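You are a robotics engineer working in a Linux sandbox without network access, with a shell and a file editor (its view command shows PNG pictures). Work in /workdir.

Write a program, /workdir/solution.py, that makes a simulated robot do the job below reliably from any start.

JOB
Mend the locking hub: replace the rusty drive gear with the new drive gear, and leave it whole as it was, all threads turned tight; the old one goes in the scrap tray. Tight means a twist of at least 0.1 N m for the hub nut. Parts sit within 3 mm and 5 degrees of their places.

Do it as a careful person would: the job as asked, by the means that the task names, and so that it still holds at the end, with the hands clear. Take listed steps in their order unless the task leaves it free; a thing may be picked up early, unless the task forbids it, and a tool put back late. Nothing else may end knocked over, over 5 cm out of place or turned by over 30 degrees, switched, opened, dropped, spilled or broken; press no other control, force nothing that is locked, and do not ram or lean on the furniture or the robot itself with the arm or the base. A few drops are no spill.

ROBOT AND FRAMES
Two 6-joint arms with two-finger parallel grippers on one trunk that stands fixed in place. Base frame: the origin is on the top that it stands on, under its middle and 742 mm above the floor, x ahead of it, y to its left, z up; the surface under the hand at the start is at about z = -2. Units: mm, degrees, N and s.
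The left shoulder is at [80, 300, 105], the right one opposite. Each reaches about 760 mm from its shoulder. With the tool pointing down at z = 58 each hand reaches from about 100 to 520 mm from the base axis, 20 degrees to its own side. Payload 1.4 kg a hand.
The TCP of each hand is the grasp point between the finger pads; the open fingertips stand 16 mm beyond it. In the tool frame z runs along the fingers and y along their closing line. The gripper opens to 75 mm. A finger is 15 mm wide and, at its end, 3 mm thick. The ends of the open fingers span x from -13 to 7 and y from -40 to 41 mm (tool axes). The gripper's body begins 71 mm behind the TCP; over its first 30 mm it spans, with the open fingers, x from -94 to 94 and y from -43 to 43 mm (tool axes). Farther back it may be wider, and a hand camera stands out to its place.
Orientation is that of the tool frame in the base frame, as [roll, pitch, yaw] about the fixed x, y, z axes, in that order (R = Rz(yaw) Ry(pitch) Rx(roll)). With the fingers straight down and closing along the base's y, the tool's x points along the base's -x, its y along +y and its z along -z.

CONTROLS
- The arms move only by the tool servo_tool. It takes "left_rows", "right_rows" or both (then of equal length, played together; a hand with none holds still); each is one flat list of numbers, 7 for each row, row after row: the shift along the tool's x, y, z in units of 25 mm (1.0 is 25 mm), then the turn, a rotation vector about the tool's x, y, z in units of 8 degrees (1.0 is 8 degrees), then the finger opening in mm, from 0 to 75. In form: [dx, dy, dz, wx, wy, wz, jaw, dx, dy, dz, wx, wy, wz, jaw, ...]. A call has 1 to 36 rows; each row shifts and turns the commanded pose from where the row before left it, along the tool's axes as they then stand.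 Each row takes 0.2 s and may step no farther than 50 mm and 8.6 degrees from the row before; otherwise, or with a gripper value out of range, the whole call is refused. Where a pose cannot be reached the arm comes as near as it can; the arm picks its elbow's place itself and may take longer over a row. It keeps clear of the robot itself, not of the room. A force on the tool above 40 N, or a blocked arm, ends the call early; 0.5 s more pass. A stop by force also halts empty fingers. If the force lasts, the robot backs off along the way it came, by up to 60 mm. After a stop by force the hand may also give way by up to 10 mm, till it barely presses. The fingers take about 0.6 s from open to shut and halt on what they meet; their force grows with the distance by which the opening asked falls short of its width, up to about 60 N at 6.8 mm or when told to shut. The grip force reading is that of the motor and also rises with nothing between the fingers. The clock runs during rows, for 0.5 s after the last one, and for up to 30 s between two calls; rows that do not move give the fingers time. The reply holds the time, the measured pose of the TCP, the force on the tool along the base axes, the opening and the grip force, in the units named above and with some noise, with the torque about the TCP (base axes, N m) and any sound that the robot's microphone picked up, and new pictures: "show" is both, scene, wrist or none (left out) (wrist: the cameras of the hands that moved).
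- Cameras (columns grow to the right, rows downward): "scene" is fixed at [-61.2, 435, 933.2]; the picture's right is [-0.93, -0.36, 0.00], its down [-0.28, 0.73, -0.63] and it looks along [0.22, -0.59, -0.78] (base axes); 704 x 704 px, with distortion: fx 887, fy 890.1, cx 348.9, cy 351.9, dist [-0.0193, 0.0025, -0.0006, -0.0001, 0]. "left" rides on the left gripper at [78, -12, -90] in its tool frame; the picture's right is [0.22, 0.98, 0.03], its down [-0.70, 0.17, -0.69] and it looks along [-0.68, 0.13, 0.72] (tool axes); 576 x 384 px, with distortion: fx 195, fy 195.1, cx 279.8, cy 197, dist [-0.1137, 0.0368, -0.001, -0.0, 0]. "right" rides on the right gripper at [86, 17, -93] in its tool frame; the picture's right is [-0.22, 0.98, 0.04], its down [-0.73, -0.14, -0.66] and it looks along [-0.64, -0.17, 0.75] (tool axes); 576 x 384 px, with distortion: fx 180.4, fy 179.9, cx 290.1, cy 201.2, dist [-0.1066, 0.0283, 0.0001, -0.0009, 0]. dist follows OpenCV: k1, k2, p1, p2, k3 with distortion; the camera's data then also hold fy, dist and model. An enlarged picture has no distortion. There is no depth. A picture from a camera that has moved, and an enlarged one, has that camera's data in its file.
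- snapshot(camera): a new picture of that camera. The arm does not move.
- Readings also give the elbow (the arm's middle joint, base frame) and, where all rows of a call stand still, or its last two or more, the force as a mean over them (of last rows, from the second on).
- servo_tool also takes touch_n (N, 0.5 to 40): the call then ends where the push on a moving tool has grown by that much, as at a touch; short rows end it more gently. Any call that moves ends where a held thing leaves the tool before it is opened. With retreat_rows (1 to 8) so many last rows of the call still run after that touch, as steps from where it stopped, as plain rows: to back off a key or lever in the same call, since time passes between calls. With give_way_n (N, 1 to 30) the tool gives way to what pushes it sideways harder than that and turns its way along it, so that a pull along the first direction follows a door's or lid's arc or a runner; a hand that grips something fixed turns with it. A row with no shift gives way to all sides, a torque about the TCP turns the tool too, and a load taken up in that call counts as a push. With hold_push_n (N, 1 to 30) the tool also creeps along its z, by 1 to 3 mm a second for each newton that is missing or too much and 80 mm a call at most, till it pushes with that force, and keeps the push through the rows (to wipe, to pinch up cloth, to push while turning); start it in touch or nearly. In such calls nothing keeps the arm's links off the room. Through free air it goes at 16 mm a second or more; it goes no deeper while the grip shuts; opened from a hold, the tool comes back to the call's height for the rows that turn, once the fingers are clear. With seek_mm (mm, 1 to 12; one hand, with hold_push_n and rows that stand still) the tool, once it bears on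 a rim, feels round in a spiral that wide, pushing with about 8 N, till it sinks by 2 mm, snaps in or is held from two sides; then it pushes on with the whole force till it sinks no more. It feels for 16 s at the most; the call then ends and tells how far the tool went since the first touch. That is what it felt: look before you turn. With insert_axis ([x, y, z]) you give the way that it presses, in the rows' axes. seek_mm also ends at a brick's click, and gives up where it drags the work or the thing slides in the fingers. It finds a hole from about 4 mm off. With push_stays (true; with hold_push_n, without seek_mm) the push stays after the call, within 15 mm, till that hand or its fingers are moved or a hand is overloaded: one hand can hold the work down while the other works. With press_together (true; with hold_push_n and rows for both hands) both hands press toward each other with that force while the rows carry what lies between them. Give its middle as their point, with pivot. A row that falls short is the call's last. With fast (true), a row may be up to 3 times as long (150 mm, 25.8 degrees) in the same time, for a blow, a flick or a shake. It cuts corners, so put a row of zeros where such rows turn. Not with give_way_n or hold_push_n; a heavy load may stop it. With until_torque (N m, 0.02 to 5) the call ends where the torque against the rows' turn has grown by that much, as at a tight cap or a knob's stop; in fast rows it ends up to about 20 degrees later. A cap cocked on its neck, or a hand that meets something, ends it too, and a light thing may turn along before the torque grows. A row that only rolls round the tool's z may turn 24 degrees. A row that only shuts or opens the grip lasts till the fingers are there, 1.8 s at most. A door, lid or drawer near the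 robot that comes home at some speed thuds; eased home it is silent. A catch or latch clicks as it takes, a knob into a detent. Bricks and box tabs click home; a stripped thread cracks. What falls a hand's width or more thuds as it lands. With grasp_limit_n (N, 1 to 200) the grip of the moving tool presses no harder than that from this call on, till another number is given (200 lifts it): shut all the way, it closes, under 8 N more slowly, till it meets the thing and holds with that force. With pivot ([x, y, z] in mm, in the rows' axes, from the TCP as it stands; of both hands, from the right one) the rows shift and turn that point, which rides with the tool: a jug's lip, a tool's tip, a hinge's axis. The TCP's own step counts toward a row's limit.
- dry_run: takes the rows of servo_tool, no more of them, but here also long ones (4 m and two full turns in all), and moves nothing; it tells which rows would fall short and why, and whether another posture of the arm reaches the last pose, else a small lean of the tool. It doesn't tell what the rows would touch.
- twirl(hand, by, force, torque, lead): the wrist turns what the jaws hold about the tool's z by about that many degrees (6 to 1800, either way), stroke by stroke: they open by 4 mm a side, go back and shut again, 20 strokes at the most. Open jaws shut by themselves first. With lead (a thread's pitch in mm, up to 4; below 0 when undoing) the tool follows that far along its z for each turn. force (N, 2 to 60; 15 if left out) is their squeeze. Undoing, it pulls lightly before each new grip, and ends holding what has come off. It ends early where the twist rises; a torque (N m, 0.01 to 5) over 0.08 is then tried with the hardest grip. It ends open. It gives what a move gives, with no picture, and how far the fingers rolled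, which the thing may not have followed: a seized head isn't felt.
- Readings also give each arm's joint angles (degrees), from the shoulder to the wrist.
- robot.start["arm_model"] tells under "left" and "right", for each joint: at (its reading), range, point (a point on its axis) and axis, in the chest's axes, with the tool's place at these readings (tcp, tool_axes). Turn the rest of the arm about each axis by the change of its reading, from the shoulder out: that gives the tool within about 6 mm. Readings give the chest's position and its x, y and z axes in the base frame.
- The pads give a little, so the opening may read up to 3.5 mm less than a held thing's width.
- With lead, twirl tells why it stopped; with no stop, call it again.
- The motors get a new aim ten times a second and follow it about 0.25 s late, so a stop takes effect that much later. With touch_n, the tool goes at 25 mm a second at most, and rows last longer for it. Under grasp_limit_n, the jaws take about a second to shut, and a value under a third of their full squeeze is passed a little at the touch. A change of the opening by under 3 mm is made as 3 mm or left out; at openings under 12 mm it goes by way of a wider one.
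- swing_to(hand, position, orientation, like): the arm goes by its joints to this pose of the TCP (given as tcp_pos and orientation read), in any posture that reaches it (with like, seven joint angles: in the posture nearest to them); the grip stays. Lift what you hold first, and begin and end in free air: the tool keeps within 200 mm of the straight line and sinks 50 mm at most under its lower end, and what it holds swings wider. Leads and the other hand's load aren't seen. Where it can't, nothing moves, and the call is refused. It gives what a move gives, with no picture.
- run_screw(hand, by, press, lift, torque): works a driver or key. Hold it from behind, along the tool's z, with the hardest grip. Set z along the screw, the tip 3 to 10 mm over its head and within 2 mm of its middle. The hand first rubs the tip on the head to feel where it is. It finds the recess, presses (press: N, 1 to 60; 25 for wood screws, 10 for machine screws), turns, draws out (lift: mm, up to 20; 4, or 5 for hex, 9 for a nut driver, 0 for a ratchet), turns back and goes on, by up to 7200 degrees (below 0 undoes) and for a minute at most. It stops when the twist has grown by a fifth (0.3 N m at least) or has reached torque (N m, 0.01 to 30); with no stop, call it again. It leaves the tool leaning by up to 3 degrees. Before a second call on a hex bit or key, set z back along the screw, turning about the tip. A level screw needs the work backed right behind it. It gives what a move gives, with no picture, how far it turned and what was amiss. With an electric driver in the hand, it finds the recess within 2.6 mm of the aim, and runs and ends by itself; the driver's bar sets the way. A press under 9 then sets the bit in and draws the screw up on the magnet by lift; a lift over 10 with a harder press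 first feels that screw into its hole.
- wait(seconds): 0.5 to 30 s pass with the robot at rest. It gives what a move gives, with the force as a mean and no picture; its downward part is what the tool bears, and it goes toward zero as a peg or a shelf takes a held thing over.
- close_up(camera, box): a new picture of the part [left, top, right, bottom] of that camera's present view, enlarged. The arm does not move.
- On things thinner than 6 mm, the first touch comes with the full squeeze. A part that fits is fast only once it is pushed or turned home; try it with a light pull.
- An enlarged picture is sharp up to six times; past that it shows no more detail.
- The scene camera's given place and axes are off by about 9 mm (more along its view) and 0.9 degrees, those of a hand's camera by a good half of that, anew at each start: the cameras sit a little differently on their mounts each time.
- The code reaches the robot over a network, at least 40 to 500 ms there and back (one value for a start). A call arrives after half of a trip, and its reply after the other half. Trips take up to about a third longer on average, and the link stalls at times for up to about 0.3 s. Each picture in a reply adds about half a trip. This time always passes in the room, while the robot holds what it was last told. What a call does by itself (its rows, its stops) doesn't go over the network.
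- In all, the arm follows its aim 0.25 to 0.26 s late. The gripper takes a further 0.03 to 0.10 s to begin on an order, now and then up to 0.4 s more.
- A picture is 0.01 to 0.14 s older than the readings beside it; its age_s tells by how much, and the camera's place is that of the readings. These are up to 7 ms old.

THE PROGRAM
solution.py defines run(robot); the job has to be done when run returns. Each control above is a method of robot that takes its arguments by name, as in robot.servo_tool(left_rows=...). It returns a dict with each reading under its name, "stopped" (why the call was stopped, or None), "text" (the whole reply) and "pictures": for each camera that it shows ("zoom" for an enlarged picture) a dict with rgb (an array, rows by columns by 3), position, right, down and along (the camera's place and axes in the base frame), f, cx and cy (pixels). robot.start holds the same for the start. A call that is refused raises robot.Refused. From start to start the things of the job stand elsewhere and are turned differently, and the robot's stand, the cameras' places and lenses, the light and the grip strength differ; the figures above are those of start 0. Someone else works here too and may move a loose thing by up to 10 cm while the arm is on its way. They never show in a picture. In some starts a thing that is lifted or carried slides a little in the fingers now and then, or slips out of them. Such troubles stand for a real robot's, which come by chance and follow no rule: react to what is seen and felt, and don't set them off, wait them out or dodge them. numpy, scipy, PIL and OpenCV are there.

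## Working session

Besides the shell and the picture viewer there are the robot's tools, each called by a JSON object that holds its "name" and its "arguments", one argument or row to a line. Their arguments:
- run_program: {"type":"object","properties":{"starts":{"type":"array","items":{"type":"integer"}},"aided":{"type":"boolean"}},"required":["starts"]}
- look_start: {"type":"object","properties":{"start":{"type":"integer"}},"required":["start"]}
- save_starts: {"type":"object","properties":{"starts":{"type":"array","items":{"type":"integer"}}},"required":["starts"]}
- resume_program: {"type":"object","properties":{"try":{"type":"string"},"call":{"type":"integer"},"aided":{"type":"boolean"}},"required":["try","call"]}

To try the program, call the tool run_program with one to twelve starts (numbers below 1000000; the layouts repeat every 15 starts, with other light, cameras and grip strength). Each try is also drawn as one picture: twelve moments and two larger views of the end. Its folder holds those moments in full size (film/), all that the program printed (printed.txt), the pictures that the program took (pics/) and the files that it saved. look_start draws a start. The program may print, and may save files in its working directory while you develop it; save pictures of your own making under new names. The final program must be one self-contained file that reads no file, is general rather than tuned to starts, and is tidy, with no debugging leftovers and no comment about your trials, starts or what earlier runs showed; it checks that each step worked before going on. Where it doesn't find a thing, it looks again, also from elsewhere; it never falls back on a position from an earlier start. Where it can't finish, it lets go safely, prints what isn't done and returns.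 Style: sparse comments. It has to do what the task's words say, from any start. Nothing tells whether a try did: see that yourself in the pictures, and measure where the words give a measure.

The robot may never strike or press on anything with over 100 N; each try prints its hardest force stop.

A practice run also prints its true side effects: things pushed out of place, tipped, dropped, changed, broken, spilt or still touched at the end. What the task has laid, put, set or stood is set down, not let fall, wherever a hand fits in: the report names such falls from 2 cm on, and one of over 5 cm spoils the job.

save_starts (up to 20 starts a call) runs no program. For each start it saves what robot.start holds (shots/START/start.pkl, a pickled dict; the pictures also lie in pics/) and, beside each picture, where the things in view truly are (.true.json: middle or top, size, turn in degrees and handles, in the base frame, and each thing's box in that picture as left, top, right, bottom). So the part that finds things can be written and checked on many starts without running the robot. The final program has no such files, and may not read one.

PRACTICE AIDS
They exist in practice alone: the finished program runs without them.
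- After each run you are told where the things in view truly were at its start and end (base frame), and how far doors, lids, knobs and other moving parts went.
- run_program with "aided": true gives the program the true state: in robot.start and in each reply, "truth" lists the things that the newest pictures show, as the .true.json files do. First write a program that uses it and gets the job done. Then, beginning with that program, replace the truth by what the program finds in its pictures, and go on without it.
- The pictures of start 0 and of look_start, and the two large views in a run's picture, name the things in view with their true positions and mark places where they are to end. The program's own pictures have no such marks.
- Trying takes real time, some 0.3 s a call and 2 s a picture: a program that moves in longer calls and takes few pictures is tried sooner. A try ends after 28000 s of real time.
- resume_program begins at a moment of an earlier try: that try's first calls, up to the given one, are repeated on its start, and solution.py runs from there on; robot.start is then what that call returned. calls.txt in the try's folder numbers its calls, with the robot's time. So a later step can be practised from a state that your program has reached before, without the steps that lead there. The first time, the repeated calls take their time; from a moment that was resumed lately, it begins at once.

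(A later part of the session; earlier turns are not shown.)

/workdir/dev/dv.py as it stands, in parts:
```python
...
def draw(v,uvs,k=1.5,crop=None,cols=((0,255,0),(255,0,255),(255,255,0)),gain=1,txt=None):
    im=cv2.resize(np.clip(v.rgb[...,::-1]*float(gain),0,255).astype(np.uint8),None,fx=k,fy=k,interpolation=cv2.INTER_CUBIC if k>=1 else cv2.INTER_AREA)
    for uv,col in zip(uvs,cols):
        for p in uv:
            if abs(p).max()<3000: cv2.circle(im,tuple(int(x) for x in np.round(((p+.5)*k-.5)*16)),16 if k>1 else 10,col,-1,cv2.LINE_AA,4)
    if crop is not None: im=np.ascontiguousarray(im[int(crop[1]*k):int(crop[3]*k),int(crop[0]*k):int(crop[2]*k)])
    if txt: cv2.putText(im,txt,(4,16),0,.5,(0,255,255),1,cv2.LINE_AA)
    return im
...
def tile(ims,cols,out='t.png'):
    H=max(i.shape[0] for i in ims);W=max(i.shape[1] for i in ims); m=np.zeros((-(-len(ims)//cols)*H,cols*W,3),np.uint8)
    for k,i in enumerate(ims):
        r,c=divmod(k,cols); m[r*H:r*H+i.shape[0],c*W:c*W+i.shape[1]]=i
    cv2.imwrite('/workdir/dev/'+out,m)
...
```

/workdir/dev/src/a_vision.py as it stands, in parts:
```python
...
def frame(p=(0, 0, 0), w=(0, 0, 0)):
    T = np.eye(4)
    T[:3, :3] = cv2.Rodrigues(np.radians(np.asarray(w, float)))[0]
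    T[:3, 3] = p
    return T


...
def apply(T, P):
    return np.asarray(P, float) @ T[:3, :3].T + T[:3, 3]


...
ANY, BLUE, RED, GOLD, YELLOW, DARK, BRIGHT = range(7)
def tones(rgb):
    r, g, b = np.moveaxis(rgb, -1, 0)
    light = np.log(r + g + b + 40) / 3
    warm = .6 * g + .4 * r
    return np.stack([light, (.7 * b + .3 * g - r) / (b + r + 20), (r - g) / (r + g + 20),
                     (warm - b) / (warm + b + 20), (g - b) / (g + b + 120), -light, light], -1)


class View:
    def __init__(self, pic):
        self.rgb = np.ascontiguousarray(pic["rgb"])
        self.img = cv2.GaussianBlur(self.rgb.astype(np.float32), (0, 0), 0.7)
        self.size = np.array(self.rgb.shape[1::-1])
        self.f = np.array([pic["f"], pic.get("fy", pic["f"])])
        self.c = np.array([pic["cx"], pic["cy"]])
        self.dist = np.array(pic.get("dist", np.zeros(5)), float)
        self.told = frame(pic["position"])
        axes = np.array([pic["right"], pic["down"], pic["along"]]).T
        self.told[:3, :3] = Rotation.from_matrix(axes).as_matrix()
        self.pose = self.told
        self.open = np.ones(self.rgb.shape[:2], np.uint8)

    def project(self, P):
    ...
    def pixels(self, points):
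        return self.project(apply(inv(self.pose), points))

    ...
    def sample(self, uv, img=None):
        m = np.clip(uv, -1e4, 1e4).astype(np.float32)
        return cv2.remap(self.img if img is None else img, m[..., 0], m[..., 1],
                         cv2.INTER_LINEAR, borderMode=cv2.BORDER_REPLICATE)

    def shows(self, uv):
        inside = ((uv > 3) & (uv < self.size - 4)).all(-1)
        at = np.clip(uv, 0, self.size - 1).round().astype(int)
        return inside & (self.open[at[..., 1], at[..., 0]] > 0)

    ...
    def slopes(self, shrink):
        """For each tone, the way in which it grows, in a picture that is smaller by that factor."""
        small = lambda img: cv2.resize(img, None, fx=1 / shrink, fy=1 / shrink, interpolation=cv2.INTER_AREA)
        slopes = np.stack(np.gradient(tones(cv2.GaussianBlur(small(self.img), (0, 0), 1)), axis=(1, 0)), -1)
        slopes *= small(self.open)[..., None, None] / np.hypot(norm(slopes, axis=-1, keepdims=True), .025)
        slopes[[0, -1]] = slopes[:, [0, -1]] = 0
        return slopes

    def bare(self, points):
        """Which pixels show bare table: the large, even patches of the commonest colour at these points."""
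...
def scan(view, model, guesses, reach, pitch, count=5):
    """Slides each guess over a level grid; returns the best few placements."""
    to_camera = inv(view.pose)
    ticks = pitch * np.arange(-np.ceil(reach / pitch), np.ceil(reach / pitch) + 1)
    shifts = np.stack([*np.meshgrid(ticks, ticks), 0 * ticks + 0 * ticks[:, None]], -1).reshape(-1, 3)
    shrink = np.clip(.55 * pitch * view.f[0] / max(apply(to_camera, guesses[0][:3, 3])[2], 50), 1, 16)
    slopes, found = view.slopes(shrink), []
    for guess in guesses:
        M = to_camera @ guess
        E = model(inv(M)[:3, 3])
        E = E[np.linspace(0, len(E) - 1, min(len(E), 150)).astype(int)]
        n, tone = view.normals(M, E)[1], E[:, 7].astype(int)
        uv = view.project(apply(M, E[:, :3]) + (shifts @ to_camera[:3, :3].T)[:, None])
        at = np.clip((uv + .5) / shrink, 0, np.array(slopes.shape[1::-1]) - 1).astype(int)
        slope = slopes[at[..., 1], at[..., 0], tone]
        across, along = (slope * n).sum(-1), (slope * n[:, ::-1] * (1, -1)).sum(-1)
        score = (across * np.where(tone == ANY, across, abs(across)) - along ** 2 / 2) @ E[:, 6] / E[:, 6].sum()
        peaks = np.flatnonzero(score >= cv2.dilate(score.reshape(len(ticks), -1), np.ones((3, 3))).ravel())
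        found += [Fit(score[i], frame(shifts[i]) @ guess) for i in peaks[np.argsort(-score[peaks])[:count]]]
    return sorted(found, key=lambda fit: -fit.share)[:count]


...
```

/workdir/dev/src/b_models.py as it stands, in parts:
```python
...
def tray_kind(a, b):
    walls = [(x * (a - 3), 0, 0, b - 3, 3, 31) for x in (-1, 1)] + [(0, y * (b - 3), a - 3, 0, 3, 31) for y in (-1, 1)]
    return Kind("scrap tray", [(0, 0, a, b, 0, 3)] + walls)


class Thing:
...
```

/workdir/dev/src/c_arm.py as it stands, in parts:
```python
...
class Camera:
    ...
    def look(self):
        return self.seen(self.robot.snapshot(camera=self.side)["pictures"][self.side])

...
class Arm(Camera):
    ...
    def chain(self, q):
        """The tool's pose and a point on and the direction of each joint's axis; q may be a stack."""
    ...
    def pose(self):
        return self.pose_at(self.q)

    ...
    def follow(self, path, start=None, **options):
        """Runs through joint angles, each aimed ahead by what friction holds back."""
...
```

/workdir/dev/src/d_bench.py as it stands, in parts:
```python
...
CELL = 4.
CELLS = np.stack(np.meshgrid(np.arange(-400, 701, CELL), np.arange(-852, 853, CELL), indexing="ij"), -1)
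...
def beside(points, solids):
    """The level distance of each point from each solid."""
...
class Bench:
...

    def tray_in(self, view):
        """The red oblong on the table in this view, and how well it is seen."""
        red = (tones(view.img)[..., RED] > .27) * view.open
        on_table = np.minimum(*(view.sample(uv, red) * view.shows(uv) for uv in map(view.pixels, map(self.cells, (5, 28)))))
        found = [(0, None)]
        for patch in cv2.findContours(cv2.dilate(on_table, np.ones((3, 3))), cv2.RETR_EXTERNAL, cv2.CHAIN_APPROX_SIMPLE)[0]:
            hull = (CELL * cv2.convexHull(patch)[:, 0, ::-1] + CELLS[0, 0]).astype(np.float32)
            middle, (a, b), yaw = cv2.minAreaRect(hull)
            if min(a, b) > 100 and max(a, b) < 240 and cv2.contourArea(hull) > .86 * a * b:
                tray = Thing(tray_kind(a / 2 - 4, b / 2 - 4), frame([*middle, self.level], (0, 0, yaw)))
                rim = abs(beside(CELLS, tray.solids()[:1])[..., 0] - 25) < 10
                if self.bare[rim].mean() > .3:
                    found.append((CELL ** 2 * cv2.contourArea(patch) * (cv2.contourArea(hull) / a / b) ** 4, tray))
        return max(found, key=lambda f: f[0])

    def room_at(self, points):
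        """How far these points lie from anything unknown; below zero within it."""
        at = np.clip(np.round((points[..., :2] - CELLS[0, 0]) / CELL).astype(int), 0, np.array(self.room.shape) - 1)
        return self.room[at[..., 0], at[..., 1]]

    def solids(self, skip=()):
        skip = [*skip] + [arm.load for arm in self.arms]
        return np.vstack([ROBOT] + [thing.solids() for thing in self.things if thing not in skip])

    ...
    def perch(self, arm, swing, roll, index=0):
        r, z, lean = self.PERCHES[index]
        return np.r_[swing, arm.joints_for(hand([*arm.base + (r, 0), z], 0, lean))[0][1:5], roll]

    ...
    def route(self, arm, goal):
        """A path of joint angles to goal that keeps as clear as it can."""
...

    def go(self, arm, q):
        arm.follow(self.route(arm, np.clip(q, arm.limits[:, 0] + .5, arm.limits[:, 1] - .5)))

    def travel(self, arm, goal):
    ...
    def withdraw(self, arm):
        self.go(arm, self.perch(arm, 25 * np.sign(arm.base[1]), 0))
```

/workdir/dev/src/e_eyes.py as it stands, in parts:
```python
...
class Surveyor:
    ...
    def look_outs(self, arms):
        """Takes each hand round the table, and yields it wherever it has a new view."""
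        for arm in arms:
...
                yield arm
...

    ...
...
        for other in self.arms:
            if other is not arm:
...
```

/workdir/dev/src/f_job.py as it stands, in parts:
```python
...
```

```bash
            for swing, roll in ((55, 90), (0, 90), (-55, 90), (-55, -90), (0, -90), (55, -90)):
                self.bench.go(arm, self.bench.perch(arm, swing * np.sign(arm.base[1]), roll))
                yield arm
            self.bench.withdraw(arm)

    def survey(self):
        bench = self.bench
        for arm in self.arms:
            arm.move(hand([*arm.base + polar(210, arm.q[0]), 150], arm.q[0]))
        taken = [(arm, arm.q, arm.look()) for arm in self.look_outs(self.arms)]
        views = [self.scene.look()] + [view for _, _, view in taken]
        self.find_hub(views)
        for arm in self.arms:
            if arm is not self.arm:
                bench.withdraw(self.arm)
                self.calibrate(arm, bench.vantages(arm, self.hub.spot(40)[:3, 3]))
                bench.withdraw(arm)
        fit = self.behold(self.scene, 15)
        if fit.share > self.SEEN:
            self.scene.mount = views[0].pose = self.hub.pose @ inv(fit.pose) @ self.scene.camera
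        for arm, q, view in taken:
            view.pose = arm.pose_at(q) @ arm.mount
            keep("look", arm, view)
        keep("look", None, views[0])
        bench.level = self.hub.spot(-1)[2, 3]
        bench.chart(sum(map(bench.votes, views)) > 0)
        return views

    # ---- the hub, and where the hands are

    def find_hub(self, views):
        bench = self.bench
        self.hub = hub = Thing(HUB, np.eye(4))
        bench.things.append(hub)
        bare = sum(map(bench.votes, views)) > 0
        for group in (views[:1], views[1:]):
            for hint in self.hints(group, hub, (200, 0), 520)[:2]:
                hub.pose = hint.pose
                bench.chart(bare)
                self.arm = arm = min(self.arms, key=lambda arm: norm(arm.base - hub.at[:2]))
                out = bearing(hub.at[:2] - arm.base)
                lean = max(0, norm(hub.at[:2] - arm.base) - 280) / 6
                above = (arm.joints_for(frame(hub.at + (0, 0, z), (*polar(lean + more, out - 90), 0)) @ hand((0, 0, 0), out + yaw))[0]
                         for z, yaw, more in ((208, 0, 15), (183, 65, 7), (183, -65, 7), (172, 0, 5)))
                if lean < 25 and self.calibrate(arm, above):
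                    return
                bench.withdraw(arm)
        raise Stuck("the hub wasn't found")

    def calibrate(self, arm, postures):
        fingers = []
        for q, jaw in zip(postures, (75, 40, 20, 60)):
            arm.jaw = jaw
            self.bench.go(arm, q)
            fingers.append(arm.finger_shot())
            fit = align(fingers, np.eye(4), [4, 3, 4, .5, .5, .5])
            arm.mount = inv(fit.pose) @ fingers[-1][0].pose
            log("fingers", fit.share, gap(np.eye(4), fit.pose))
            first = not self.arm.sightings
            fit = self.behold(arm, 8 if arm.sightings else 18, range(0, 360, 90 if first else 360))
            if fit.share > self.SEEN:
                if first:
                    self.hub.pose = frame(self.hub.at, (0, 0, bearing(fit.pose[:2, 0])))
                camera = inv(fit.pose) @ arm.camera
                camera[:3, 3] /= self.hub.size
                arm.sightings.append((arm.q, camera))
                self.refit()
            elif first:
                break
        return len(arm.sightings) > 0

    def refit(self):
        """Explains all sightings of the hub by errors of the arms and by the hub's place and size."""
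        hub, count = self.hub, len(Arm.SLACK)
        placed = lambda x: (hub.pose @ frame(x[:3], (0, 0, x[3])), hub.size + x[4] / 100)

        def misses(x):
            (pose, size), out = placed(x), [x[:5] / [30, 30, 10, 10, 8]]
            for arm, errors in zip(self.arms, x[5:].reshape(-1, count)):
                noise = np.repeat([.3, .1] if arm is self.arm else [1, .2], 3)
                out += [gap(arm.truly(q, errors) @ arm.mount, pose @ frame(C[:3, 3] * (size - 1)) @ C) / noise
                        for q, C in arm.sightings] + [errors / Arm.SLACK]
            return np.concatenate(out)

        x = least_squares(misses, np.concatenate([np.zeros(5)] + [arm.errors for arm in self.arms]), max_nfev=6).x
        hub.pose, hub.size = placed(x)
        for arm, errors in zip(self.arms, x[5:].reshape(-1, count)):
            arm.errors, arm.rest = errors, np.eye(4)
        log("refit", hub.at, hub.yaw, round(hub.size * 100, 1), norm(misses(np.r_[np.zeros(5), x[5:]])))

    def behold(self, eye, doubt=3., turns=(0,)):
        """Fits the hub to a picture of its whole and one of its top."""
        hub = self.hub
        model = hub.model(capped=not self.cap or norm(self.cap.at - self.cap.seat[:3, 3]) < 10, dial=not self.cap)

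        def shot(pose, *rings):
            view = eye.zoom(apply(pose, hub.size * np.vstack([ring(r, z, 12)[:, :3] for r, z in rings])))
            if eye is not self.scene and eye.load:
                view.cover(apply(inv(eye.mount) @ eye.hold, eye.load.hull()))
            return view, model

        shots, guesses = [shot(hub.pose, (124 + 2 * doubt, 0), (39 + 2 * doubt, 120))], [hub.pose]
        if doubt > 4:
            hints = scan(shots[0][0], scaled(hub_rough, hub.size), [hub.pose @ spin(a) for a in range(-12, 13, 4)], 4 * doubt, 4, 2)
            guesses = [hint.pose @ spin(a) for hint in hints for a in turns[:2]]
        rough = best(align(shots, guess, [doubt] * 3 + [.5 + doubt / 6] * 3, 200) for guess in guesses)
        shots.append(shot(rough.pose, (48, 112)))
        fit = best(align(shots, rough.pose @ spin(a), [1, 1, 1, .5, .5, .5]) for a in turns)
        log("behold", eye.side, rough.share, fit.share, gap(hub.pose, fit.pose))
        keep("hub", None, shots[0][0], fit=fit.pose, s=hub.size, skip=doubt < 4 and fit.share > .5)
        return fit

    def sight(self, arm):
        """Corrects what is left of the hand's error where it now stands."""
        for doubt in (3, 8):
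            fit = self.behold(arm, doubt)
            if fit.share > .4:
                arm.rest = arm.rest @ inv(arm.pose) @ self.hub.pose @ inv(fit.pose) @ arm.pose
                return
        raise Stuck("the hub isn't to be seen")

    # ---- loose things

    def hints(self, views, thing, near, reach):
        """The likeliest places of a thing on the table, by its rough outline."""
        pitch, turns = (8, range(0, 90, 10)) if thing is self.hub else (3, (0,))
        tiles = np.unique(np.round((CELLS[::5, ::5] - near) / (24 * pitch)).reshape(-1, 2), axis=0) * 24 * pitch
        tiles = np.insert(tiles[norm(tiles, axis=1) < reach] + near, 2, self.bench.level, axis=1)
        tiles = tiles[np.minimum(*(norm(tiles[:, :2] - arm.base, axis=1) for arm in self.arms)) < 520]
        rough, found = scaled(thing.kind.rough, thing.size), []
        for view in views:
            shown = (abs(view.pixels(tiles) / view.size - .5) < .6).all(1) & (norm(tiles - view.pose[:3, 3], axis=1) < 3.5 * view.pose[2, 3])
            for tile in tiles[shown]:
                found += scan(view, rough, [frame(tile, (0, 0, a)) for a in turns], 12 * pitch, pitch, 1)
        found.sort(key=lambda fit: -fit.share)
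        places = np.array([fit.pose[:2, 3] for fit in found])
        return [fit for i, fit in enumerate(found[:30]) if (norm(places[:i] - places[i], axis=1) > thing.radius).all()]

    def inspect(self, eye, thing, guess, reach=10., turn=180., doubt=(1, 1, 2, .7, .7, 3)):
        """Looks closely for a thing near guess, and notes its pose if it is there."""
        view, model = eye.zoom(apply(guess, thing.hull(reach + 2))), thing.model()
        turn = min(turn, thing.kind.period / 2)
        guesses = [guess] + [hint.pose for hint in scan(view, model, [guess @ spin(a) for a in np.arange(-turn, turn + 1, 5)], reach, 1)]
        fit = best(align([(view, model)], pose, doubt, 40) for pose in guesses)
        log("inspect", thing.name, eye.side, fit.share, gap(guess, fit.pose))
        keep(thing.name, None, view, fit=fit.pose, guess=guess, s=thing.size, hub=self.hub.pose, share=fit.share)
        if fit.share > self.SEEN:
            thing.pose = fit.pose
        return fit.share > self.SEEN

    def spy(self, eye, thing, near, reach):
        return any(self.inspect(eye, thing, hint.pose) for hint in self.hints([eye.look()], thing, near, reach)[:2] if hint.share > .12)

    def search(self, thing, views=()):
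        """Finds a thing that isn't where it was: first nearby, then from all round the table."""
        bench = self.bench
        places = [hint.pose[:3, 3] for hint in self.hints(views, thing, (100, 0), 900)[:3]] if views else [thing.at]
        for place in places:
            if self.spy(self.scene, thing, place[:2], 40 if views else 220):
                return
        for place in places:
            arm = min(self.arms, key=lambda arm: norm(arm.base - place[:2]) - 100 * (arm is self.arm))
            self.make_way(arm)
            for q in bench.vantages(arm, np.r_[place[:2], bench.level]):
                bench.go(arm, q)
                if self.spy(arm, thing, place[:2], 220):
                    return
        self.make_way(None)
        for eye in chain([self.scene], self.look_outs(sorted(self.arms, key=lambda arm: arm is not self.arm))):
            if self.spy(eye, thing, (100, 0), 900):
                return
        raise Stuck(f"the {thing.name} wasn't found")

    def find_tray(self, views):
        """Notes where the tray is; if these views don't show it, looks round the table."""
        bench = self.bench
        tray = max(map(bench.tray_in, views), key=lambda f: f[0])[1]
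        if not tray:
            self.make_way(None)
            eyes = chain([self.scene], self.look_outs(self.arms))
            tray = next(filter(None, (bench.tray_in(eye.look())[1] for eye in eyes)), None)
        if not tray:
            raise Stuck("the scrap tray wasn't found")
        bench.things, self.tray = [thing for thing in bench.things if thing is not self.tray] + [tray], tray
        bench.chart(bench.bare)
        log("tray", tray.at, tray.yaw, tray.shape[0, 2:4] * 2)

    def make_way(self, arm):
        for other in self.arms:
            if other is not arm:
                self.bench.withdraw(other)
E
sed -i 's/^from collections import namedtuple$/from collections import namedtuple\nfrom itertools import chain/' src/a_vision.py
git init -q 2>/dev/null; mv src/e_job.py old_job.py
cat > src/f_job.py <<'E'


# ---------------------------------------------------------------- the job

class Job(Surveyor):
    NUT_JAW, TIGHT = 23., .3

    def steps(self):
        return [("finding the things", self.take_stock),
                ("bringing the new gear within reach", lambda: self.bring(self.new, self.arm)),
                *((f"undoing nut {i + 1}", lambda i=i: self.remove(self.nuts[i])) for i in range(3)),
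                ("taking the cap off", lambda: self.remove(self.cap)),
                ("taking the spring out", lambda: self.remove(self.spring)),
                ("putting the rusty gear in the scrap tray", self.discard),
                ("fitting the new gear", lambda: self.install(self.new)),
                ("putting the spring back", lambda: self.install(self.spring)),
                ("putting the cap back", lambda: self.install(self.cap)),
                *((f"tightening nut {i + 1}", lambda i=i: self.fasten(self.nuts[i])) for i in range(3)),
                ("taking the hands clear", lambda: self.make_way(None))]

    def take_stock(self):
        views = self.survey()
        part = lambda kind, *where: Thing(kind, self.hub.spot(*where), self.hub.size, self.hub.spot(*where))
        self.new, self.old = part(NEW_GEAR, GEAR_SEAT), part(OLD_GEAR, GEAR_SEAT)
        self.spring, self.cap = part(SPRING, SPRING_SEAT), part(CAP, BODY_TOP)
        self.nuts = [part(NUT, THREAD_TOP, STUD_CIRCLE, a) for a in STUD_ANGLES]
        for nut in self.nuts:
            nut.pose = raised(nut.seat, nut.size * (CAP_TOP + 1 - THREAD_TOP))
        self.bench.things += [self.old, self.spring, self.cap, *self.nuts]
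        self.find_tray(views)
        self.search(self.new, views)
        self.bench.things.append(self.new)
        self.bench.chart(self.bench.bare | (norm(CELLS - self.new.at[:2], axis=2) < 45))
        keep("map", None, views[0], room=self.bench.room, solids=self.bench.solids())

    # ---- picking up and putting down

    def on_hub(self, thing):
        return norm(thing.at[:2] - thing.seat[:2, 3]) < 4 and all(arm.load is not thing for arm in self.arms)

    def rise(self, pose):
        """How far a thing has to be lifted from this pose before it may go sideways."""
        if norm(pose[:2, 3] - self.hub.at[:2]) < 60:
            return self.hub.spot(STUD_TOP + 6)[2, 3] - pose[2, 3]
        return 42.

    def best_grasp(self, arm, thing, seating=False):
        """The best way to take a thing, if need be one that also suits its seat: (grasp, width) or None."""
        bench, options = self.bench, []
        for grasp, width in zip(*thing.grasps()):
            worth = bench.ease(arm, (thing.pose @ grasp)[None], width + 14, self.rise(thing.pose), [thing])[0] - width
            if seating:
                worth += bench.ease(arm, thing.seats() @ grasp, width + 12, self.rise(thing.seat), [thing, *self.above(thing)]).max()
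            options += [(worth, grasp, width)] * bool(worth > -np.inf)
        return max(options, key=lambda option: option[0])[1:] if options else None

    def above(self, thing):
        stack = [self.new, self.old, self.spring, self.cap, *self.nuts]
        return stack[stack.index(thing) + 1:]

    def pick(self, arm, thing, seating=False):
        self.make_way(arm)
        for _ in range(5):
            choice, before = self.best_grasp(arm, thing, seating), thing.pose
            if not choice:
                raise Stuck(f"the hand can't get at the {thing.name}")
            grasp, width = choice
            arm.jaw = width + 14
            self.bench.travel(arm, raised(before @ grasp, self.rise(before)))
            if self.on_hub(thing):
                self.sight(arm)
            if not self.inspect(arm, thing, before, 3 if self.on_hub(thing) else 14):
                self.search(thing)
            elif norm(thing.at - before[:3, 3]) < 15 and abs(gap(before, thing.pose)[5]) < 12:
                break
        else:
            raise Stuck(f"the {thing.name} isn't where it seems to be")
        upright = lambda: frame(thing.at, (0, 0, thing.yaw))
        arm.settle(raised(upright() @ grasp, thing.height - thing.kind.high + 4), 1)
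        self.inspect(arm, thing, thing.pose, 4, 5)
        goal = upright() @ grasp
        arm.settle(goal, 1)
        arm.grip(0, thing.kind.force)
        log("picked", thing.name, arm.opening, width)
        if abs(arm.opening - width) > 3:
            arm.grip(width + 14)
            raise Stuck(f"the fingers missed the {thing.name}")
        self.lift(arm, thing, goal)

    def lift(self, arm, thing, tool):
        arm.load, arm.hold, arm.width = thing, inv(tool) @ thing.pose, arm.opening
        rise = self.rise(thing.pose)
        arm.move(raised(tool, rise), pace=6)
        arm.settle(raised(tool, rise), 3)
        self.check_hold(arm)

    def check_hold(self, arm):
        thing = arm.load
        if not any(self.inspect(arm, thing, arm.pose @ arm.hold, *doubt) for doubt in
                   ((3, 5, (1, 1, 1.5, 1.5, 1.5, 2)), (10, 20, (2, 2, 5, 8, 8, 4)))):
            raise Stuck(f"the {thing.name} isn't seen in the fingers")
        arm.hold = inv(arm.pose) @ thing.pose

    def lower(self, arm, goal, beyond):
        """Goes down to goal and on until something bears the hand; returns how far above goal that is."""
        aim = height = arm.pose[2, 3] - goal[2, 3]
        while height - aim < 5.5 and height > -beyond:
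            aim -= 4.5
            arm.press(raised(goal, aim))
            height = arm.pose[2, 3] - goal[2, 3]
        log("lowered", height)
        return height

    def set_down(self, arm, pose):
        """Stands the held thing at a pose that the hand is over."""
        thing, goal = arm.load, pose @ inv(arm.hold)
        arm.move(raised(goal, 8), pace=10)
        height = self.lower(arm, goal, 10)
        arm.relax()
        if abs(height) > 8:
            self.bench.chart(self.bench.bare & (norm(CELLS - pose[:2, 3], axis=2) > thing.radius + 10))
            raise Stuck(f"the {thing.name} found no level ground")
        arm.let_go()
        arm.move(raised(arm.pose, 42), pace=10)
        self.inspect(arm, thing, thing.pose, 6, 15)

    def placings(self, arm, spots, z, receiver=None):
        """Level poses of the held thing at these spots, and how well the hands fit at each."""
        thing, tool = arm.load, inv(arm.hold)
        poses = np.array([frame([*spot, z], (0, 0, bearing(spot - arm.base) + turn - heading(tool)))
                          for spot in spots for turn in (-80, -40, 0, 40, 80)])
        worth = self.bench.ease(arm, poses @ tool, arm.opening + 16, 42)
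        if receiver:
            worth += np.max([self.bench.ease(receiver, poses @ grasp, width + 14, 50) for grasp, width in zip(*thing.grasps())], 0)
        return poses, worth

    def free_spot(self, arm, receiver):
        bench, thing, spots = self.bench, arm.load, CELLS[::3, ::3].reshape(-1, 2)
        room = np.minimum(bench.room_at(spots), beside(spots, bench.solids()).min(1)) - thing.radius
        reach = np.max([abs(norm(spots - user.base, axis=1) - 250) for user in (arm, receiver or arm)], 0)
        merit = np.minimum(room, 14 if receiver else 45) - .1 * reach - .03 * norm(spots - self.hub.at[:2], axis=1)
        chosen = [i for i in np.argsort(-merit) if room[i] > (7 if receiver else 12) and reach[i] < 195][:60]
        if chosen:
            poses, worth = self.placings(arm, spots[chosen], bench.level, receiver)
            if worth.max() > -np.inf:
                return poses[np.argmax(worth + np.repeat(merit[chosen], 5))]
        raise Stuck(f"there is no room to put the {thing.name} down")

    def park(self, arm, receiver=None):
        """Puts the held thing on the bare table, where the receiver can take it if there is one."""
        bench, thing = self.bench, arm.load
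        for _ in range(4):
            pose = self.free_spot(arm, receiver)
            bench.travel(arm, raised(pose @ inv(arm.hold), 42))
            view = arm.look()
            view.cover(apply(inv(arm.mount) @ arm.hold, thing.hull(3)))
            taken = cv2.morphologyEx((bench.votes(view) < 0).astype(np.uint8), cv2.MORPH_OPEN, np.ones((7, 7))) > 0
            taken &= norm(CELLS - pose[:2, 3], axis=2) < thing.radius + 8
            log("park", thing.name, pose[:2, 3], taken.sum())
            keep("park", arm, view, spot=pose)
            if taken.sum() < 6:
                break
            bench.chart(bench.bare & ~taken)
        self.set_down(arm, pose)

    def bring(self, thing, arm):
        """Has the other hand pass a thing over by way of the table if this one can't get at it."""
        other = next(other for other in self.arms if other is not arm)
        if other.load is not thing and (arm.load is thing or self.best_grasp(arm, thing, thing is not self.old)):
            return
        if other.load is not thing:
            self.pick(other, thing)
        self.park(other, arm)
        self.bench.withdraw(other)

    # ---- taking the hub apart

    def remove(self, thing):
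        arm = self.arm
        if thing.kind is NUT and self.on_hub(thing):
            self.unscrew(thing)
        elif arm.load is not thing:
            self.pick(arm, thing)
        self.park(arm)

    def tray_spot(self, arm):
        gear, floor = self.old, self.tray.solids()[:1]
        spots = CELLS[::3, ::3].reshape(-1, 2)
        room = -beside(spots, floor)[:, 0] - gear.radius
        poses, worth = self.placings(arm, spots[room > 12], floor[0, 5])
        worth += np.repeat(np.minimum(room[room > 12], 30), 5)
        return poses[np.argmax(worth)] if worth.max() > -np.inf else None

    def discard(self):
        gear = self.old
        arm = next((arm for arm in self.arms if arm.load), self.arm)
        if not arm.load:
            self.pick(arm, gear)
        if self.tray_spot(arm) is None:
            arm = next(other for other in self.arms if other is not arm)
            self.bring(gear, arm)
            self.pick(arm, gear)
        for _ in range(4):
            pose, before = self.tray_spot(arm), self.tray.at
            if pose is None:
                raise Stuck("the scrap tray is out of reach")
            for q in self.bench.vantages(arm, before)[:1]:
                self.bench.go(arm, q)
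            view = arm.look()
            view.cover(apply(inv(arm.mount) @ arm.hold, gear.hull(3)))
            keep("tray", arm, view)
            self.find_tray([view])
            if norm(self.tray.at - before) < 12:
                break
        pose = self.tray_spot(arm)
        self.bench.travel(arm, raised(pose @ inv(arm.hold), 42))
        self.set_down(arm, pose)

    # ---- putting it together

    def install(self, thing):
        arm = self.arm
        self.bring(thing, arm)
        if arm.load is not thing:
            self.pick(arm, thing, seating=True)
        rise = self.rise(thing.seat)
        worth = self.bench.ease(arm, thing.seats() @ inv(arm.hold), arm.opening + 10, rise)
        if worth.max() == -np.inf:
            self.park(arm)
            raise Stuck(f"the {thing.name} sits askew in the fingers")
        seat = thing.seats()[np.argmax(worth)]
        self.bench.travel(arm, raised(seat @ inv(arm.hold), rise))
        entry = self.hub.spot(thing.kind.entry)[2, 3] - seat[2, 3]
        for above in (5, 2.5, 1.5):
            self.sight(arm)
            self.check_hold(arm)
            log("over seat", gap(seat, thing.pose), truth_of(thing.name, self.hub))
            arm.settle(raised(seat @ inv(arm.hold), entry + above), .5)
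        if not self.sink(arm, seat):
            raise Stuck(f"the {thing.name} doesn't go home")
        arm.let_go(10)
        arm.move(raised(arm.pose, min(rise, 25)), pace=8)
        self.sight(arm)
        self.inspect(arm, thing, seat, 2, 5)
        log("seated", gap(seat, thing.pose), truth_of(thing.name, self.hub))
        arm.move(raised(seat @ inv(arm.hold), rise), pace=12)

    def sink(self, arm, seat):
        """Lowers the held thing onto its seat, wriggling it wherever it sticks."""
        thing, tool = arm.load, inv(arm.hold)
        for force, width in ((4, 2), (5, 3.5), (10, 2), (20, 2), (0, 0)):
            height = self.lower(arm, seat @ tool, 4)
            if height < 1.5 or not force:
                break
            swell = np.sin(np.linspace(0, np.pi, 34))
            arm.press(*(seat @ frame([*polar(width * s, 45 * i), height - force], (0, 0, 100 / max(thing.radius, 20) * s * np.sin(i / 2))) @ tool
                        for i, s in enumerate(swell)), pace=6)
        arm.relax()
        return abs(height) < 2.5

    # ---- nuts

    def on_nut(self, nut, yaw, high):
        return hand(nut.at + (0, 0, TIP + high), yaw)

    def plan_stroke(self, nut, way):
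        """How high to take a nut, at which heading, and to which heading it can be turned."""
        arm, strokes = self.arm, []
        out = bearing(nut.at[:2] - arm.base)
        turns = way * np.arange(-180, 181, 4)
        yaws = out + wrap(nut.yaw - out, 60) + turns
        for high in (4, 5, 6, 7):
            q, fine = arm.joints_for([self.on_nut(nut, yaw, high) for yaw in yaws], spare=4)
            shut, wide = (self.bench.clearance(arm, q, jaw, [nut]) for jaw in (13 * nut.size, self.NUT_JAW))
            for i in np.flatnonzero(fine & (wide > 2) & (turns % 60 == 0)):
                run = np.cumprod((fine & (shut > 2.6))[i:]) * (wide[i:] > 2)
                last = i + np.flatnonzero(np.r_[1, run[1:]])[-1]
                strokes.append((min(last - i, 50) - 3 * high, high, yaws[i], yaws[last]))
        if not strokes or max(strokes)[2] == max(strokes)[3]:
            raise Stuck("there is no room to turn a nut")
        return max(strokes)[1:]

    def swivel(self, nut, yaw, high, hop=0., turn=8., **options):
        """Turns the hand about a nut to this heading and height, by way of a hop."""
        arm = self.arm
        out = bearing(nut.at[:2] - arm.base)
        start, low = out + wrap(heading(arm.pose) - out), arm.pose[2, 3] - nut.at[2] - TIP
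        shares = np.linspace(0, 1, int(max(abs(yaw - start) / turn, abs(high - low) / 4)) + 2)[1:]
        heights = low + shares * (high - low) + hop * np.minimum(1, 4 * np.minimum(shares, 1 - shares))
        poses = [self.on_nut(nut, start + t * (yaw - start), z) for t, z in zip(shares, heights)]
        return arm.follow(arm.joints_for(poses)[0], fast=turn > 8.4, **options)

    def gauge(self, nut, doubt=.7):
        """Notes the height and turn of a nut on its stud and returns that height in the hub's measure."""
        if not self.inspect(self.arm, nut, nut.pose, 1, 30, (.4, .4, doubt, .3, .3, 4)):
            raise Stuck("a nut isn't on its stud")
        nut.pose = frame([*nut.seat[:2, 3], nut.at[2]], (0, 0, nut.yaw))
        return (nut.at[2] - self.hub.at[2]) / nut.size

    def reach_nut(self, nut, way):
        arm = self.arm
        arm.jaw = self.NUT_JAW
        self.bench.travel(arm, self.on_nut(nut, self.plan_stroke(nut, way)[1], self.rise(nut.pose) + 4))
        self.sight(arm)
        return self.gauge(nut, 1.5)

    def take_nut(self, nut, way, force):
        """Grips a nut by its flats at the start of a stroke; returns the fingers' height and the stroke's ends."""
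        arm = self.arm
        high, start, end = self.plan_stroke(nut, way)
        self.swivel(nut, start, high, hop=5, turn=13)
        height = self.gauge(nut)
        start += wrap(nut.yaw - start, 60)
        if not arm.joints_for(self.on_nut(nut, start, high), spare=.5)[1]:
            start += 60 * way
        arm.settle(self.on_nut(nut, start, high), 1.3)
        arm.grip(0, force)
        log("stroke", height, high, start, end, arm.opening, truth_of("nut", self.hub, nut.at))
        return height, high, start, end

    def unscrew(self, nut):
        arm = self.arm
        self.reach_nut(nut, 1)
        for _ in range(60):
            height, high, start, end = self.take_nut(nut, 1, NUT.force)
            climb = PITCH * (end - start) / 360
            nut.pose = frame(nut.at + (0, 0, climb * nut.size), (0, 0, end))
            self.swivel(nut, end, high, turn=10)
            if height + climb > THREAD_TOP - .7:
                here = self.on_nut(nut, end, high)
                arm.move(raised(here, 7), pace=3)
                if arm.pose[2, 3] > here[2, 3] + 4:
                    return self.lift(arm, nut, here)
                arm.relax()
            arm.grip(self.NUT_JAW)
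        raise Stuck("a nut doesn't come off")

    def fasten(self, nut):
        arm = self.arm
        if not self.on_hub(nut):
            self.install(nut)
        self.reach_nut(nut, -1)
        for _ in range(60):
            height, high, start, end = self.take_nut(nut, -1, 15)
            climb = PITCH * (end - start) / 360
            push = 3 if height > THREAD_TOP - 1 else 0
            near = height + climb < CAP_TOP + 1
            stopped = self.swivel(nut, end, high + climb * nut.size - push, turn=4 if near else 10, until_torque=.12)
            turned = (heading(arm.pose) - start - 30) % -360 + 30
            nut.pose = frame(nut.at + (0, 0, nut.size * PITCH * turned / 360), (0, 0, start + turned))
            arm.grip(self.NUT_JAW)
            if stopped and self.cinch(nut):
                return arm.move(raised(arm.pose, self.rise(nut.pose)), pace=8)
        raise Stuck("a nut doesn't run down")

    def cinch(self, nut):
        """Turns a nut on in small steps; tells whether it bore the full twist down on the cap."""
        arm = self.arm
        height, high, start, end = self.take_nut(nut, -1, 200)
        arm.relax()
        aim = heading(arm.pose)
        for _ in range(30):
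            aim -= np.clip((self.TIGHT + .1 - arm.torque[2]) / .19, .5, 2)
            arm.press(self.on_nut(nut, aim, high))
            if arm.torque[2] > self.TIGHT:
                break
        twist = arm.torque[2]
        log("cinched", twist, height, truth_of("nut", self.hub, nut.at))
        nut.pose = frame(nut.at, (0, 0, heading(arm.pose)))
        arm.relax()
        arm.grip(self.NUT_JAW)
        return twist > self.TIGHT and height < CAP_TOP + 1.2

    # ---- the whole

    def back_off(self):
        """Lifts each hand straight up and out of whatever it was doing."""
        for arm in self.arms:
            if not arm.load:
                arm.grip(max(arm.jaw, arm.opening + 8))
            top = self.hub.spot(STUD_TOP + 10)[2, 3] if self.hub else 130
            foot = arm.load.at[2] if arm.load else arm.pose[2, 3] - TIP
            poses = [raised(arm.pose, dz) for dz in np.arange(0, max(top - foot, 1), 4)]
            arm.move(poses[max(0, np.cumprod(arm.joints_for(poses)[1]).sum() - 1)], pace=8)

    def attempt(self, action, tries=4):
        for left in reversed(range(tries)):
            try:
                return action()
            except Stuck as trouble:
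                log("TROUBLE", trouble, traceback.format_exc().count("\n"), [f.name for f in traceback.extract_tb(trouble.__traceback__)][2:])
                if not left:
                    raise
                self.back_off()
E
python3 - <<'E'
p='/workdir/dev/devlog.py'; s=open(p).read()
a=s.index('def truth_of'); b=s.index('_K = [0]')
s=s[:a]+'''def truth_of(name, hub, near=None):
    name = {'new gear': 'new drive', 'rusty gear': 'rusty', 'cap': 'hub cap'}.get(name, name)
    T = [t for t in SPY.truth or [] if name in t['name'] and 'centre' in t]
    if not T: return ''
    t = min(T, key=lambda t: norm(np.array(t['centre']) - (near if near is not None else hub.at + (0, 0, 200))))
    return 'T', t['centre'], t['yaw'], t['tilt']
'''+s[b:]
s=s.replace("def keep(tag, arm, v, **k):\n","def keep(tag, arm, v, skip=False, **k):\n    if skip: return\n")
s=s.replace("def log(*a): print(*[round(x,2) if isinstance(x,float) else x for x in a]","def log(*a): print(*[round(float(x),2) if isinstance(x,(float,np.floating)) else x for x in a]")
s=s.replace("if g is o and (isinstance(o, Kind) or getattr(o, '__module__', '') == __name__): return n","if g is o and (isinstance(o, Kind) or n in ('Kind','Fit') or getattr(o, '__module__', '') == __name__): return n")
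s=s[:s.index('def scene_zoom')]
open(p,'w').write(s)
open('/workdir/dev/devrun.py','w').write('''def run(robot):
    global SPY
    SPY=Spy(robot); first=0
    if FROM: job=restore(f'{FROM[0]}/state{FROM[1]}.pkl'); first=FROM[1]
    else: job=Job(SPY)
    try:
        for i,(what,f) in enumerate(job.steps()):
            if i<first: continue
            checkpoint(job,i)
            if i>=UPTO: break
            job.attempt(f,3)
        else: checkpoint(job,i+1)
        if 'extra' in globals(): extra(job)
    except Exception:
        log(traceback.format_exc()); print(what,traceback.format_exc()[-200:])
''')
E
./mk None 2
cat > t9.py <<'E'
from dv import *
log=keep=lambda *a,**k:None
class R: pass
for st in range(20):
    r=R(); r.start=pickle.load(open(f'../shots/{st}/start.pkl','rb')); j=Job(r); j.hub=Thing(HUB,np.eye(4)); v=j.scene.lens
    J=json.load(open(glob.glob(f'../shots/{st}/pics/*scene.true.json')[0])); J=J if isinstance(J,list) else J['things']; T={t['name']:t for t in J if 'centre' in t}
    t=time.time(); H=j.hints([v],j.hub,(200,0),520); t1=time.time()
    G=j.hints([v],Thing(NEW_GEAR,np.eye(4)),(100,0),900); t2=time.time()
    j.bench.chart(j.bench.votes(v)>0); tr=j.bench.tray_in(v)[1]
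    e=lambda n,p:np.round(p[:2]-T[n]['centre'][:2]) if n in T else None
    print(st,np.array([h.share for h in H[:2]]),e('hub cap',H[0].pose[:3,3]),'gear',np.array([h.share for h in G[:3]]),e('new drive gear',G[0].pose[:3,3]),'tray',tr and e('scrap tray',tr.at),'scrap tray' in T,round(t1-t),round(t2-t1))
E
python3 t9.py
```

```text
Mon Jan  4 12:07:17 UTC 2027
0 [0.63 0.23] [-24.  -9.] gear [0.37 0.24 0.22] [-10. -10.] tray None True 1 16
1 [0.84 0.17] [-6. -2.] gear [0.44 0.23 0.21] [-13.  -3.] tray [-12.  -6.] True 2 26
2 [0.66 0.17] [1. 9.] gear [0.42 0.27 0.21] [9. 7.] tray [5. 4.] True 1 11
3 [0.4 0.2] [3. 4.] gear [0.37 0.25 0.18] [5. 3.] tray [10. 16.] True 1 14
4 [0.41 0.18] [-33.  -9.] gear [0.28 0.22 0.22] [-27. -13.] tray None True 1 13
5 [0.39 0.17] [-7.  4.] gear [0.2  0.17 0.14] [ 5. 10.] tray None True 1 21
6 [0.71 0.12] [16.  9.] gear [0.39 0.23 0.22] [11.  8.] tray [10. 15.] True 2 24
7 [0.85 0.14] [9. 9.] gear [0.45 0.24 0.22] [15.  5.] tray [55. 12.] True 1 19
8 [0.27 0.13] [-16. -54.] gear [0.16 0.14 0.14] [ 228. -607.] tray [-21. -28.] True 1 9
9 [0.45 0.16] [10.  1.] gear [0.3  0.22 0.22] [15.  9.] tray None True 1 10
10 [0.68 0.18] [ 3. 39.] gear [0.26 0.2  0.17] [-360.  250.] tray None True 1 26
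11 [0.44 0.13] [-7.  0.] gear [0.24 0.24 0.21] [ 187. -164.] tray [-1. -2.] True 1 10
12 [0.53 0.2 ] [-8. -2.] gear [0.43 0.22 0.2 ] [1. 1.] tray [-1. -2.] True 1 13
13 [0.67 0.17] [-15. -14.] gear [0.35 0.21 0.2 ] [-10.  -4.] tray None True 1 10
14 [0.55 0.16] [-19. -26.] gear [0.19 0.18 0.17] [  84. -378.] tray None True 1 21
15 [0.69 0.15] [-16.   7.] gear [0.47 0.22 0.21] [-10.   8.] tray None True 1 19
16 [0.78 0.17] [  2. -18.] gear [0.37 0.2  0.19] [ -7. -18.] tray [ -8. -27.] True 1 22
17 [0.45 0.13] [-23.  17.] gear [0.34 0.21 0.21] [-9. 22.] tray [-14.  28.] True 1 23
18 [0.59 0.14] [-5. 12.] gear [0.34 0.32 0.24] [2. 9.] tray [ 9. 32.] True 1 15
19 [0.42 0.14] [15. -9.] gear [0.28 0.22 0.21] [12. -7.] tray None True 1 14
```

```bash
cd /workdir/dev && python3 - <<'E'
p='src/a_vision.py'; s=open(p).read()
s=s.replace('''        self.open = np.ones(self.rgb.shape[:2], np.uint8)
''','''        self.open, self.known_slopes = np.ones(self.rgb.shape[:2], np.uint8), {}
''')
s=s.replace('''        """For each tone, the way in which it grows, in a picture that is smaller by that factor."""
''','''        """For each tone, the way in which it grows, in a picture that is smaller by that factor."""
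        if shrink in self.known_slopes:
            return self.known_slopes[shrink]
''').replace('''        return slopes

''','''        return self.known_slopes.setdefault(shrink, slopes)

''')
s=s.replace('''    shrink = np.clip(.55 * pitch * view.f[0] / max(apply(to_camera, guesses[0][:3, 3])[2], 50), 1, 16)
''','''    shrink = np.clip(.55 * pitch * view.f[0] / max(apply(to_camera, guesses[0][:3, 3])[2], 50), 1, 16)
    shrink = 2 ** (round(3 * np.log2(shrink)) / 3)
''')
open(p,'w').write(s)
E
cat > t8.py <<'E'
from dv import *
log=keep=lambda *a,**k:None
class R: pass
ims=[]
for st in (0,4,5,7,9,10,13,14):
    r=R(); r.start=pickle.load(open(f'../shots/{st}/start.pkl','rb')); j=Job(r); v=j.scene.lens
    J=json.load(open(glob.glob(f'../shots/{st}/pics/*scene.true.json')[0])); J=J if isinstance(J,list) else J['things']; T={t['name']:t for t in J if 'centre' in t}
    c=v.pixels(T['scrap tray']['centre']); red=tones(v.img)[...,RED]; v.rgb=v.rgb.copy(); v.rgb[red>.27,1]=160
    ims.append(draw(v,[],1,np.clip(np.r_[c-110,c+110],0,704)))
tile(ims,8)
E
python3 t8.py
```

```text
(no output)
```

View /workdir/dev/t.png

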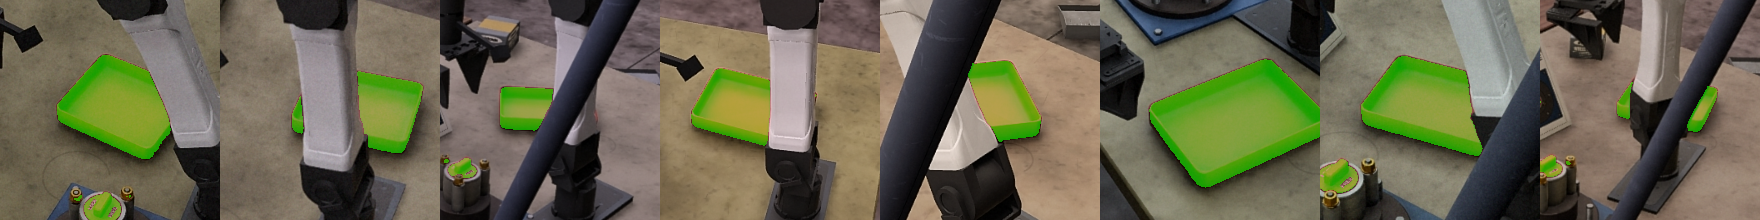

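```bash
cd /workdir/dev && python3 - <<'E'
p='src/d_bench.py'; s=open(p).read()
a=s.index('    def tray_in'); b=s.index('    def room_at')
s=s[:a]+'''    def tray_in(self, views):
        """The largest red oblong that these views show on the table, or None."""
        tray = np.zeros(self.bare.shape, np.uint8)
        for view in views:
            red = (tones(view.img)[..., RED] > .27) * view.open
            tray |= np.minimum(*(view.sample(uv, red) * view.shows(uv) for uv in map(view.pixels, map(self.cells, (5, 28)))))
        tray = cv2.morphologyEx(tray * (sum(map(self.votes, views)) < 0), cv2.MORPH_OPEN, np.ones((3, 3)))
        patches = cv2.findContours(tray, cv2.RETR_EXTERNAL, cv2.CHAIN_APPROX_SIMPLE)[0]
        for patch in sorted(patches, key=cv2.contourArea, reverse=True):
            hull = (CELL * cv2.convexHull(patch)[:, 0, ::-1] + CELLS[0, 0]).astype(np.float32)
            middle, (a, b), yaw = cv2.minAreaRect(hull)
            if min(a, b) > 90 and max(a, b) < 240 and cv2.contourArea(hull) > .8 * a * b:
                tray = Thing(tray_kind(a / 2, b / 2), frame([*middle, self.level], (0, 0, yaw)))
                if self.bare[abs(beside(CELLS, tray.solids()[:1])[..., 0] - 25) < 10].mean() > .3:
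                    return tray
        return None

'''+s[b:]
open(p,'w').write(s)
p='src/e_eyes.py'; s=open(p).read()
s=s.replace('''        tray = max(map(bench.tray_in, views), key=lambda f: f[0])[1]
        if not tray:
            self.make_way(None)
            eyes = chain([self.scene], self.look_outs(self.arms))
            tray = next(filter(None, (bench.tray_in(eye.look())[1] for eye in eyes)), None)
''','''        tray = bench.tray_in(views) or bench.tray_in([eye.look() for eye in chain(self.look_outs(self.arms), [self.scene])])
''')
s=s.replace('''        for arm in arms:
            for swing''','''        for arm in arms:
            self.make_way(arm)
            for swing''')
s=s.replace('''        found.sort(key=lambda fit: -fit.share)
''','''        found = sorted((fit for fit in found if thing is self.hub or self.bench.room_at(fit.pose[:3, 3]) > -36), key=lambda fit: -fit.share)
''')
open(p,'w').write(s)
p='src/d_bench.py'; s=open(p).read()
s=s.replace('''    def go(self, arm, q):
        arm.follow(self.route(arm, np.clip(q, arm.limits[:, 0] + .5, arm.limits[:, 1] - .5)))
''','''    def go(self, arm, q):
        arm.follow(self.route(arm, np.clip(q, arm.limits[:, 0] + .5, arm.limits[:, 1] - .5)))
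''').replace('''        self.go(arm, self.perch(arm, 25 * np.sign(arm.base[1]), 0))''','''        home = self.perch(arm, 25 * np.sign(arm.base[1]), 0)
        if abs(arm.q - home).max() > 8:
            self.go(arm, home)''')
open(p,'w').write(s)
E
./mk None 99
```

```text
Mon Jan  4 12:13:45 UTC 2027
```

{"name": "run_program", "arguments": {
  "starts": [0,3,10],
  "aided": true
}}

```text
start 0: the program ran to its end; ended at 135 s after 70 calls; force stops 0; side effects: the hand isn't clear of lh nut0; picture: runs/015_start0/film.png
truly, at the start (base frame, mm): new drive gear middle [131.0, -8.0, 8.0], turned -134.0 degrees; hub cap middle [184.0, -167.0, 83.0], turned -95.0 degrees; hub nut middle [211.0, -169.0, 106.0], turned -41.0 degrees; hub nut middle [161.0, -134.0, 105.0], turned -137.0 degrees; hub nut middle [156.0, -195.0, 105.0], turned -49.0 degrees; scrap top [239.0, -418.0, 2.0], turned -100.0 degrees; brake cleaner can middle [576.0, 336.0, 91.0], turned -70.0 degrees; leaflet middle [492.0, -107.0, 128.0], turned -90.0 degrees; scrap tray middle [239.0, -418.0, 13.0], turned -100.0 degrees; washer rest middle [306.0, -22.0, 10.0], turned -119.0 degrees; oxygen sensor box middle [787.0, 283.0, 27.0], turned 107.0 degrees
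truly, at the end (base frame, mm): new drive gear middle [131.0, -8.0, 8.0], turned -134.0 degrees; hub cap middle [184.0, -167.0, 83.0], turned -95.0 degrees; hub nut middle [211.0, -169.0, 106.0], turned -17.0 degrees; hub nut middle [161.0, -134.0, 105.0], turned -137.0 degrees; hub nut middle [156.0, -195.0, 105.0], turned -49.0 degrees; scrap top [239.0, -418.0, 2.0], turned -100.0 degrees; washer rest middle [306.0, -22.0, 10.0], turned -119.0 degrees; scrap tray middle [239.0, -418.0, 13.0], turned -100.0 degrees; leaflet middle [492.0, -107.0, 128.0], turned -90.0 degrees; brake cleaner can cap middle [576.0, 336.0, 179.0], turned -70.0 degrees; brake cleaner can middle [576.0, 336.0, 91.0], turned -70.0 degrees
undoing nut 1                           ~~~~~~~~~~~~~~~~^^^^^^^^^^
  File "solution.py", line 1409, in plan_stroke
    raise Stuck("there is no room to turn a nut")
<run_path>.Stuck: there is no room to turn a nut

start 3: the program ran to its end; ended at 115 s after 59 calls; force stops 0; side effects: none; picture: runs/015_start3/film.png
truly, at the start (base frame, mm): new drive gear middle [-31.0, 105.0, 8.0], turned -101.0 degrees; hub cap middle [173.0, -36.0, 92.0], turned -80.0 degrees; hub nut middle [204.0, -31.0, 117.0], turned 115.0 degrees; hub nut middle [139.0, -7.0, 117.0], turned 3.0 degrees; hub nut middle [151.0, -75.0, 116.0], turned 11.0 degrees; scrap top [267.0, -374.0, 0.0], turned -35.0 degrees; scrap tray middle [267.0, -374.0, 10.0], turned -35.0 degrees; washer rest middle [237.0, 207.0, 10.0], turned -111.0 degrees; brake cleaner can middle [455.0, 524.0, 95.0], turned -26.0 degrees; brake cleaner can cap middle [455.0, 524.0, 188.0], turned -26.0 degrees; leaflet middle [471.0, 7.0, 127.0], turned -76.0 degrees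; wheel studs box middle [656.0, -433.0, 21.0], turned -66.0 degrees
truly, at the end (base frame, mm): new drive gear middle [-31.0, 105.0, 8.0], turned -101.0 degrees; hub cap middle [173.0, -36.0, 92.0], turned -80.0 degrees; hub nut middle [204.0, -31.0, 117.0], turned 115.0 degrees; hub nut middle [139.0, -7.0, 117.0], turned 3.0 degrees; hub nut middle [151.0, -75.0, 116.0], turned 11.0 degrees; scrap top [267.0, -374.0, 0.0], turned -35.0 degrees; washer rest middle [237.0, 207.0, 10.0], turned -111.0 degrees; scrap tray middle [267.0, -374.0, 10.0], turned -35.0 degrees; leaflet middle [471.0, 7.0, 127.0], turned -76.0 degrees
bringing the new gear within reach pick(other, thing)
    ~~~~~~~~~^^^^^^^^^^^^^^
  File "solution.py", line 1195, in pick
    raise Stuck(f"the hand can't get at the {thing.name}")
<run_path>.Stuck: the hand can't get at the new gear

start 10: the program ran to its end; ended at 1705 s after 1286 calls; force stops 0; side effects: the hand isn't clear of lh cap; picture: runs/015_start10/film.png
truly, at the start (base frame, mm): new drive gear middle [232.0, -7.0, 5.0], turned 75.0 degrees; hub cap middle [101.0, 89.0, 85.0], turned 79.0 degrees; hub nut middle [73.0, 95.0, 109.0], turned -130.0 degrees; hub nut middle [122.0, 52.0, 107.0], turned 79.0 degrees; hub nut middle [135.0, 116.0, 110.0], turned 21.0 degrees; scrap top [247.0, 348.0, -2.0], turned 79.0 degrees; scrap tray middle [247.0, 348.0, 9.0], turned 79.0 degrees
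truly, at the end (base frame, mm): new drive gear middle [232.0, -7.0, 5.0], turned 75.0 degrees; hub cap middle [101.0, 89.0, 85.0], turned 79.0 degrees; hub nut middle [73.0, 95.0, 115.0], turned 102.0 degrees; hub nut middle [122.0, 52.0, 107.0], turned 79.0 degrees; hub nut middle [135.0, 116.0, 110.0], turned 21.0 degrees; scrap top [247.0, 348.0, -2.0], turned 79.0 degrees; leaflet middle [-154.0, 171.0, 120.0], turned 89.0 degrees; scrap tray middle [247.0, 348.0, 9.0], turned 79.0 degrees
undoing nut 1 y", line 1310, in remove
    self.unscrew(thing)
    ~~~~~~~~~~~~^^^^^^^
  File "solution.py", line 1465, in unscrew
    raise Stuck("a nut doesn't come off")
<run_path>.Stuck: a nut doesn't come off
```

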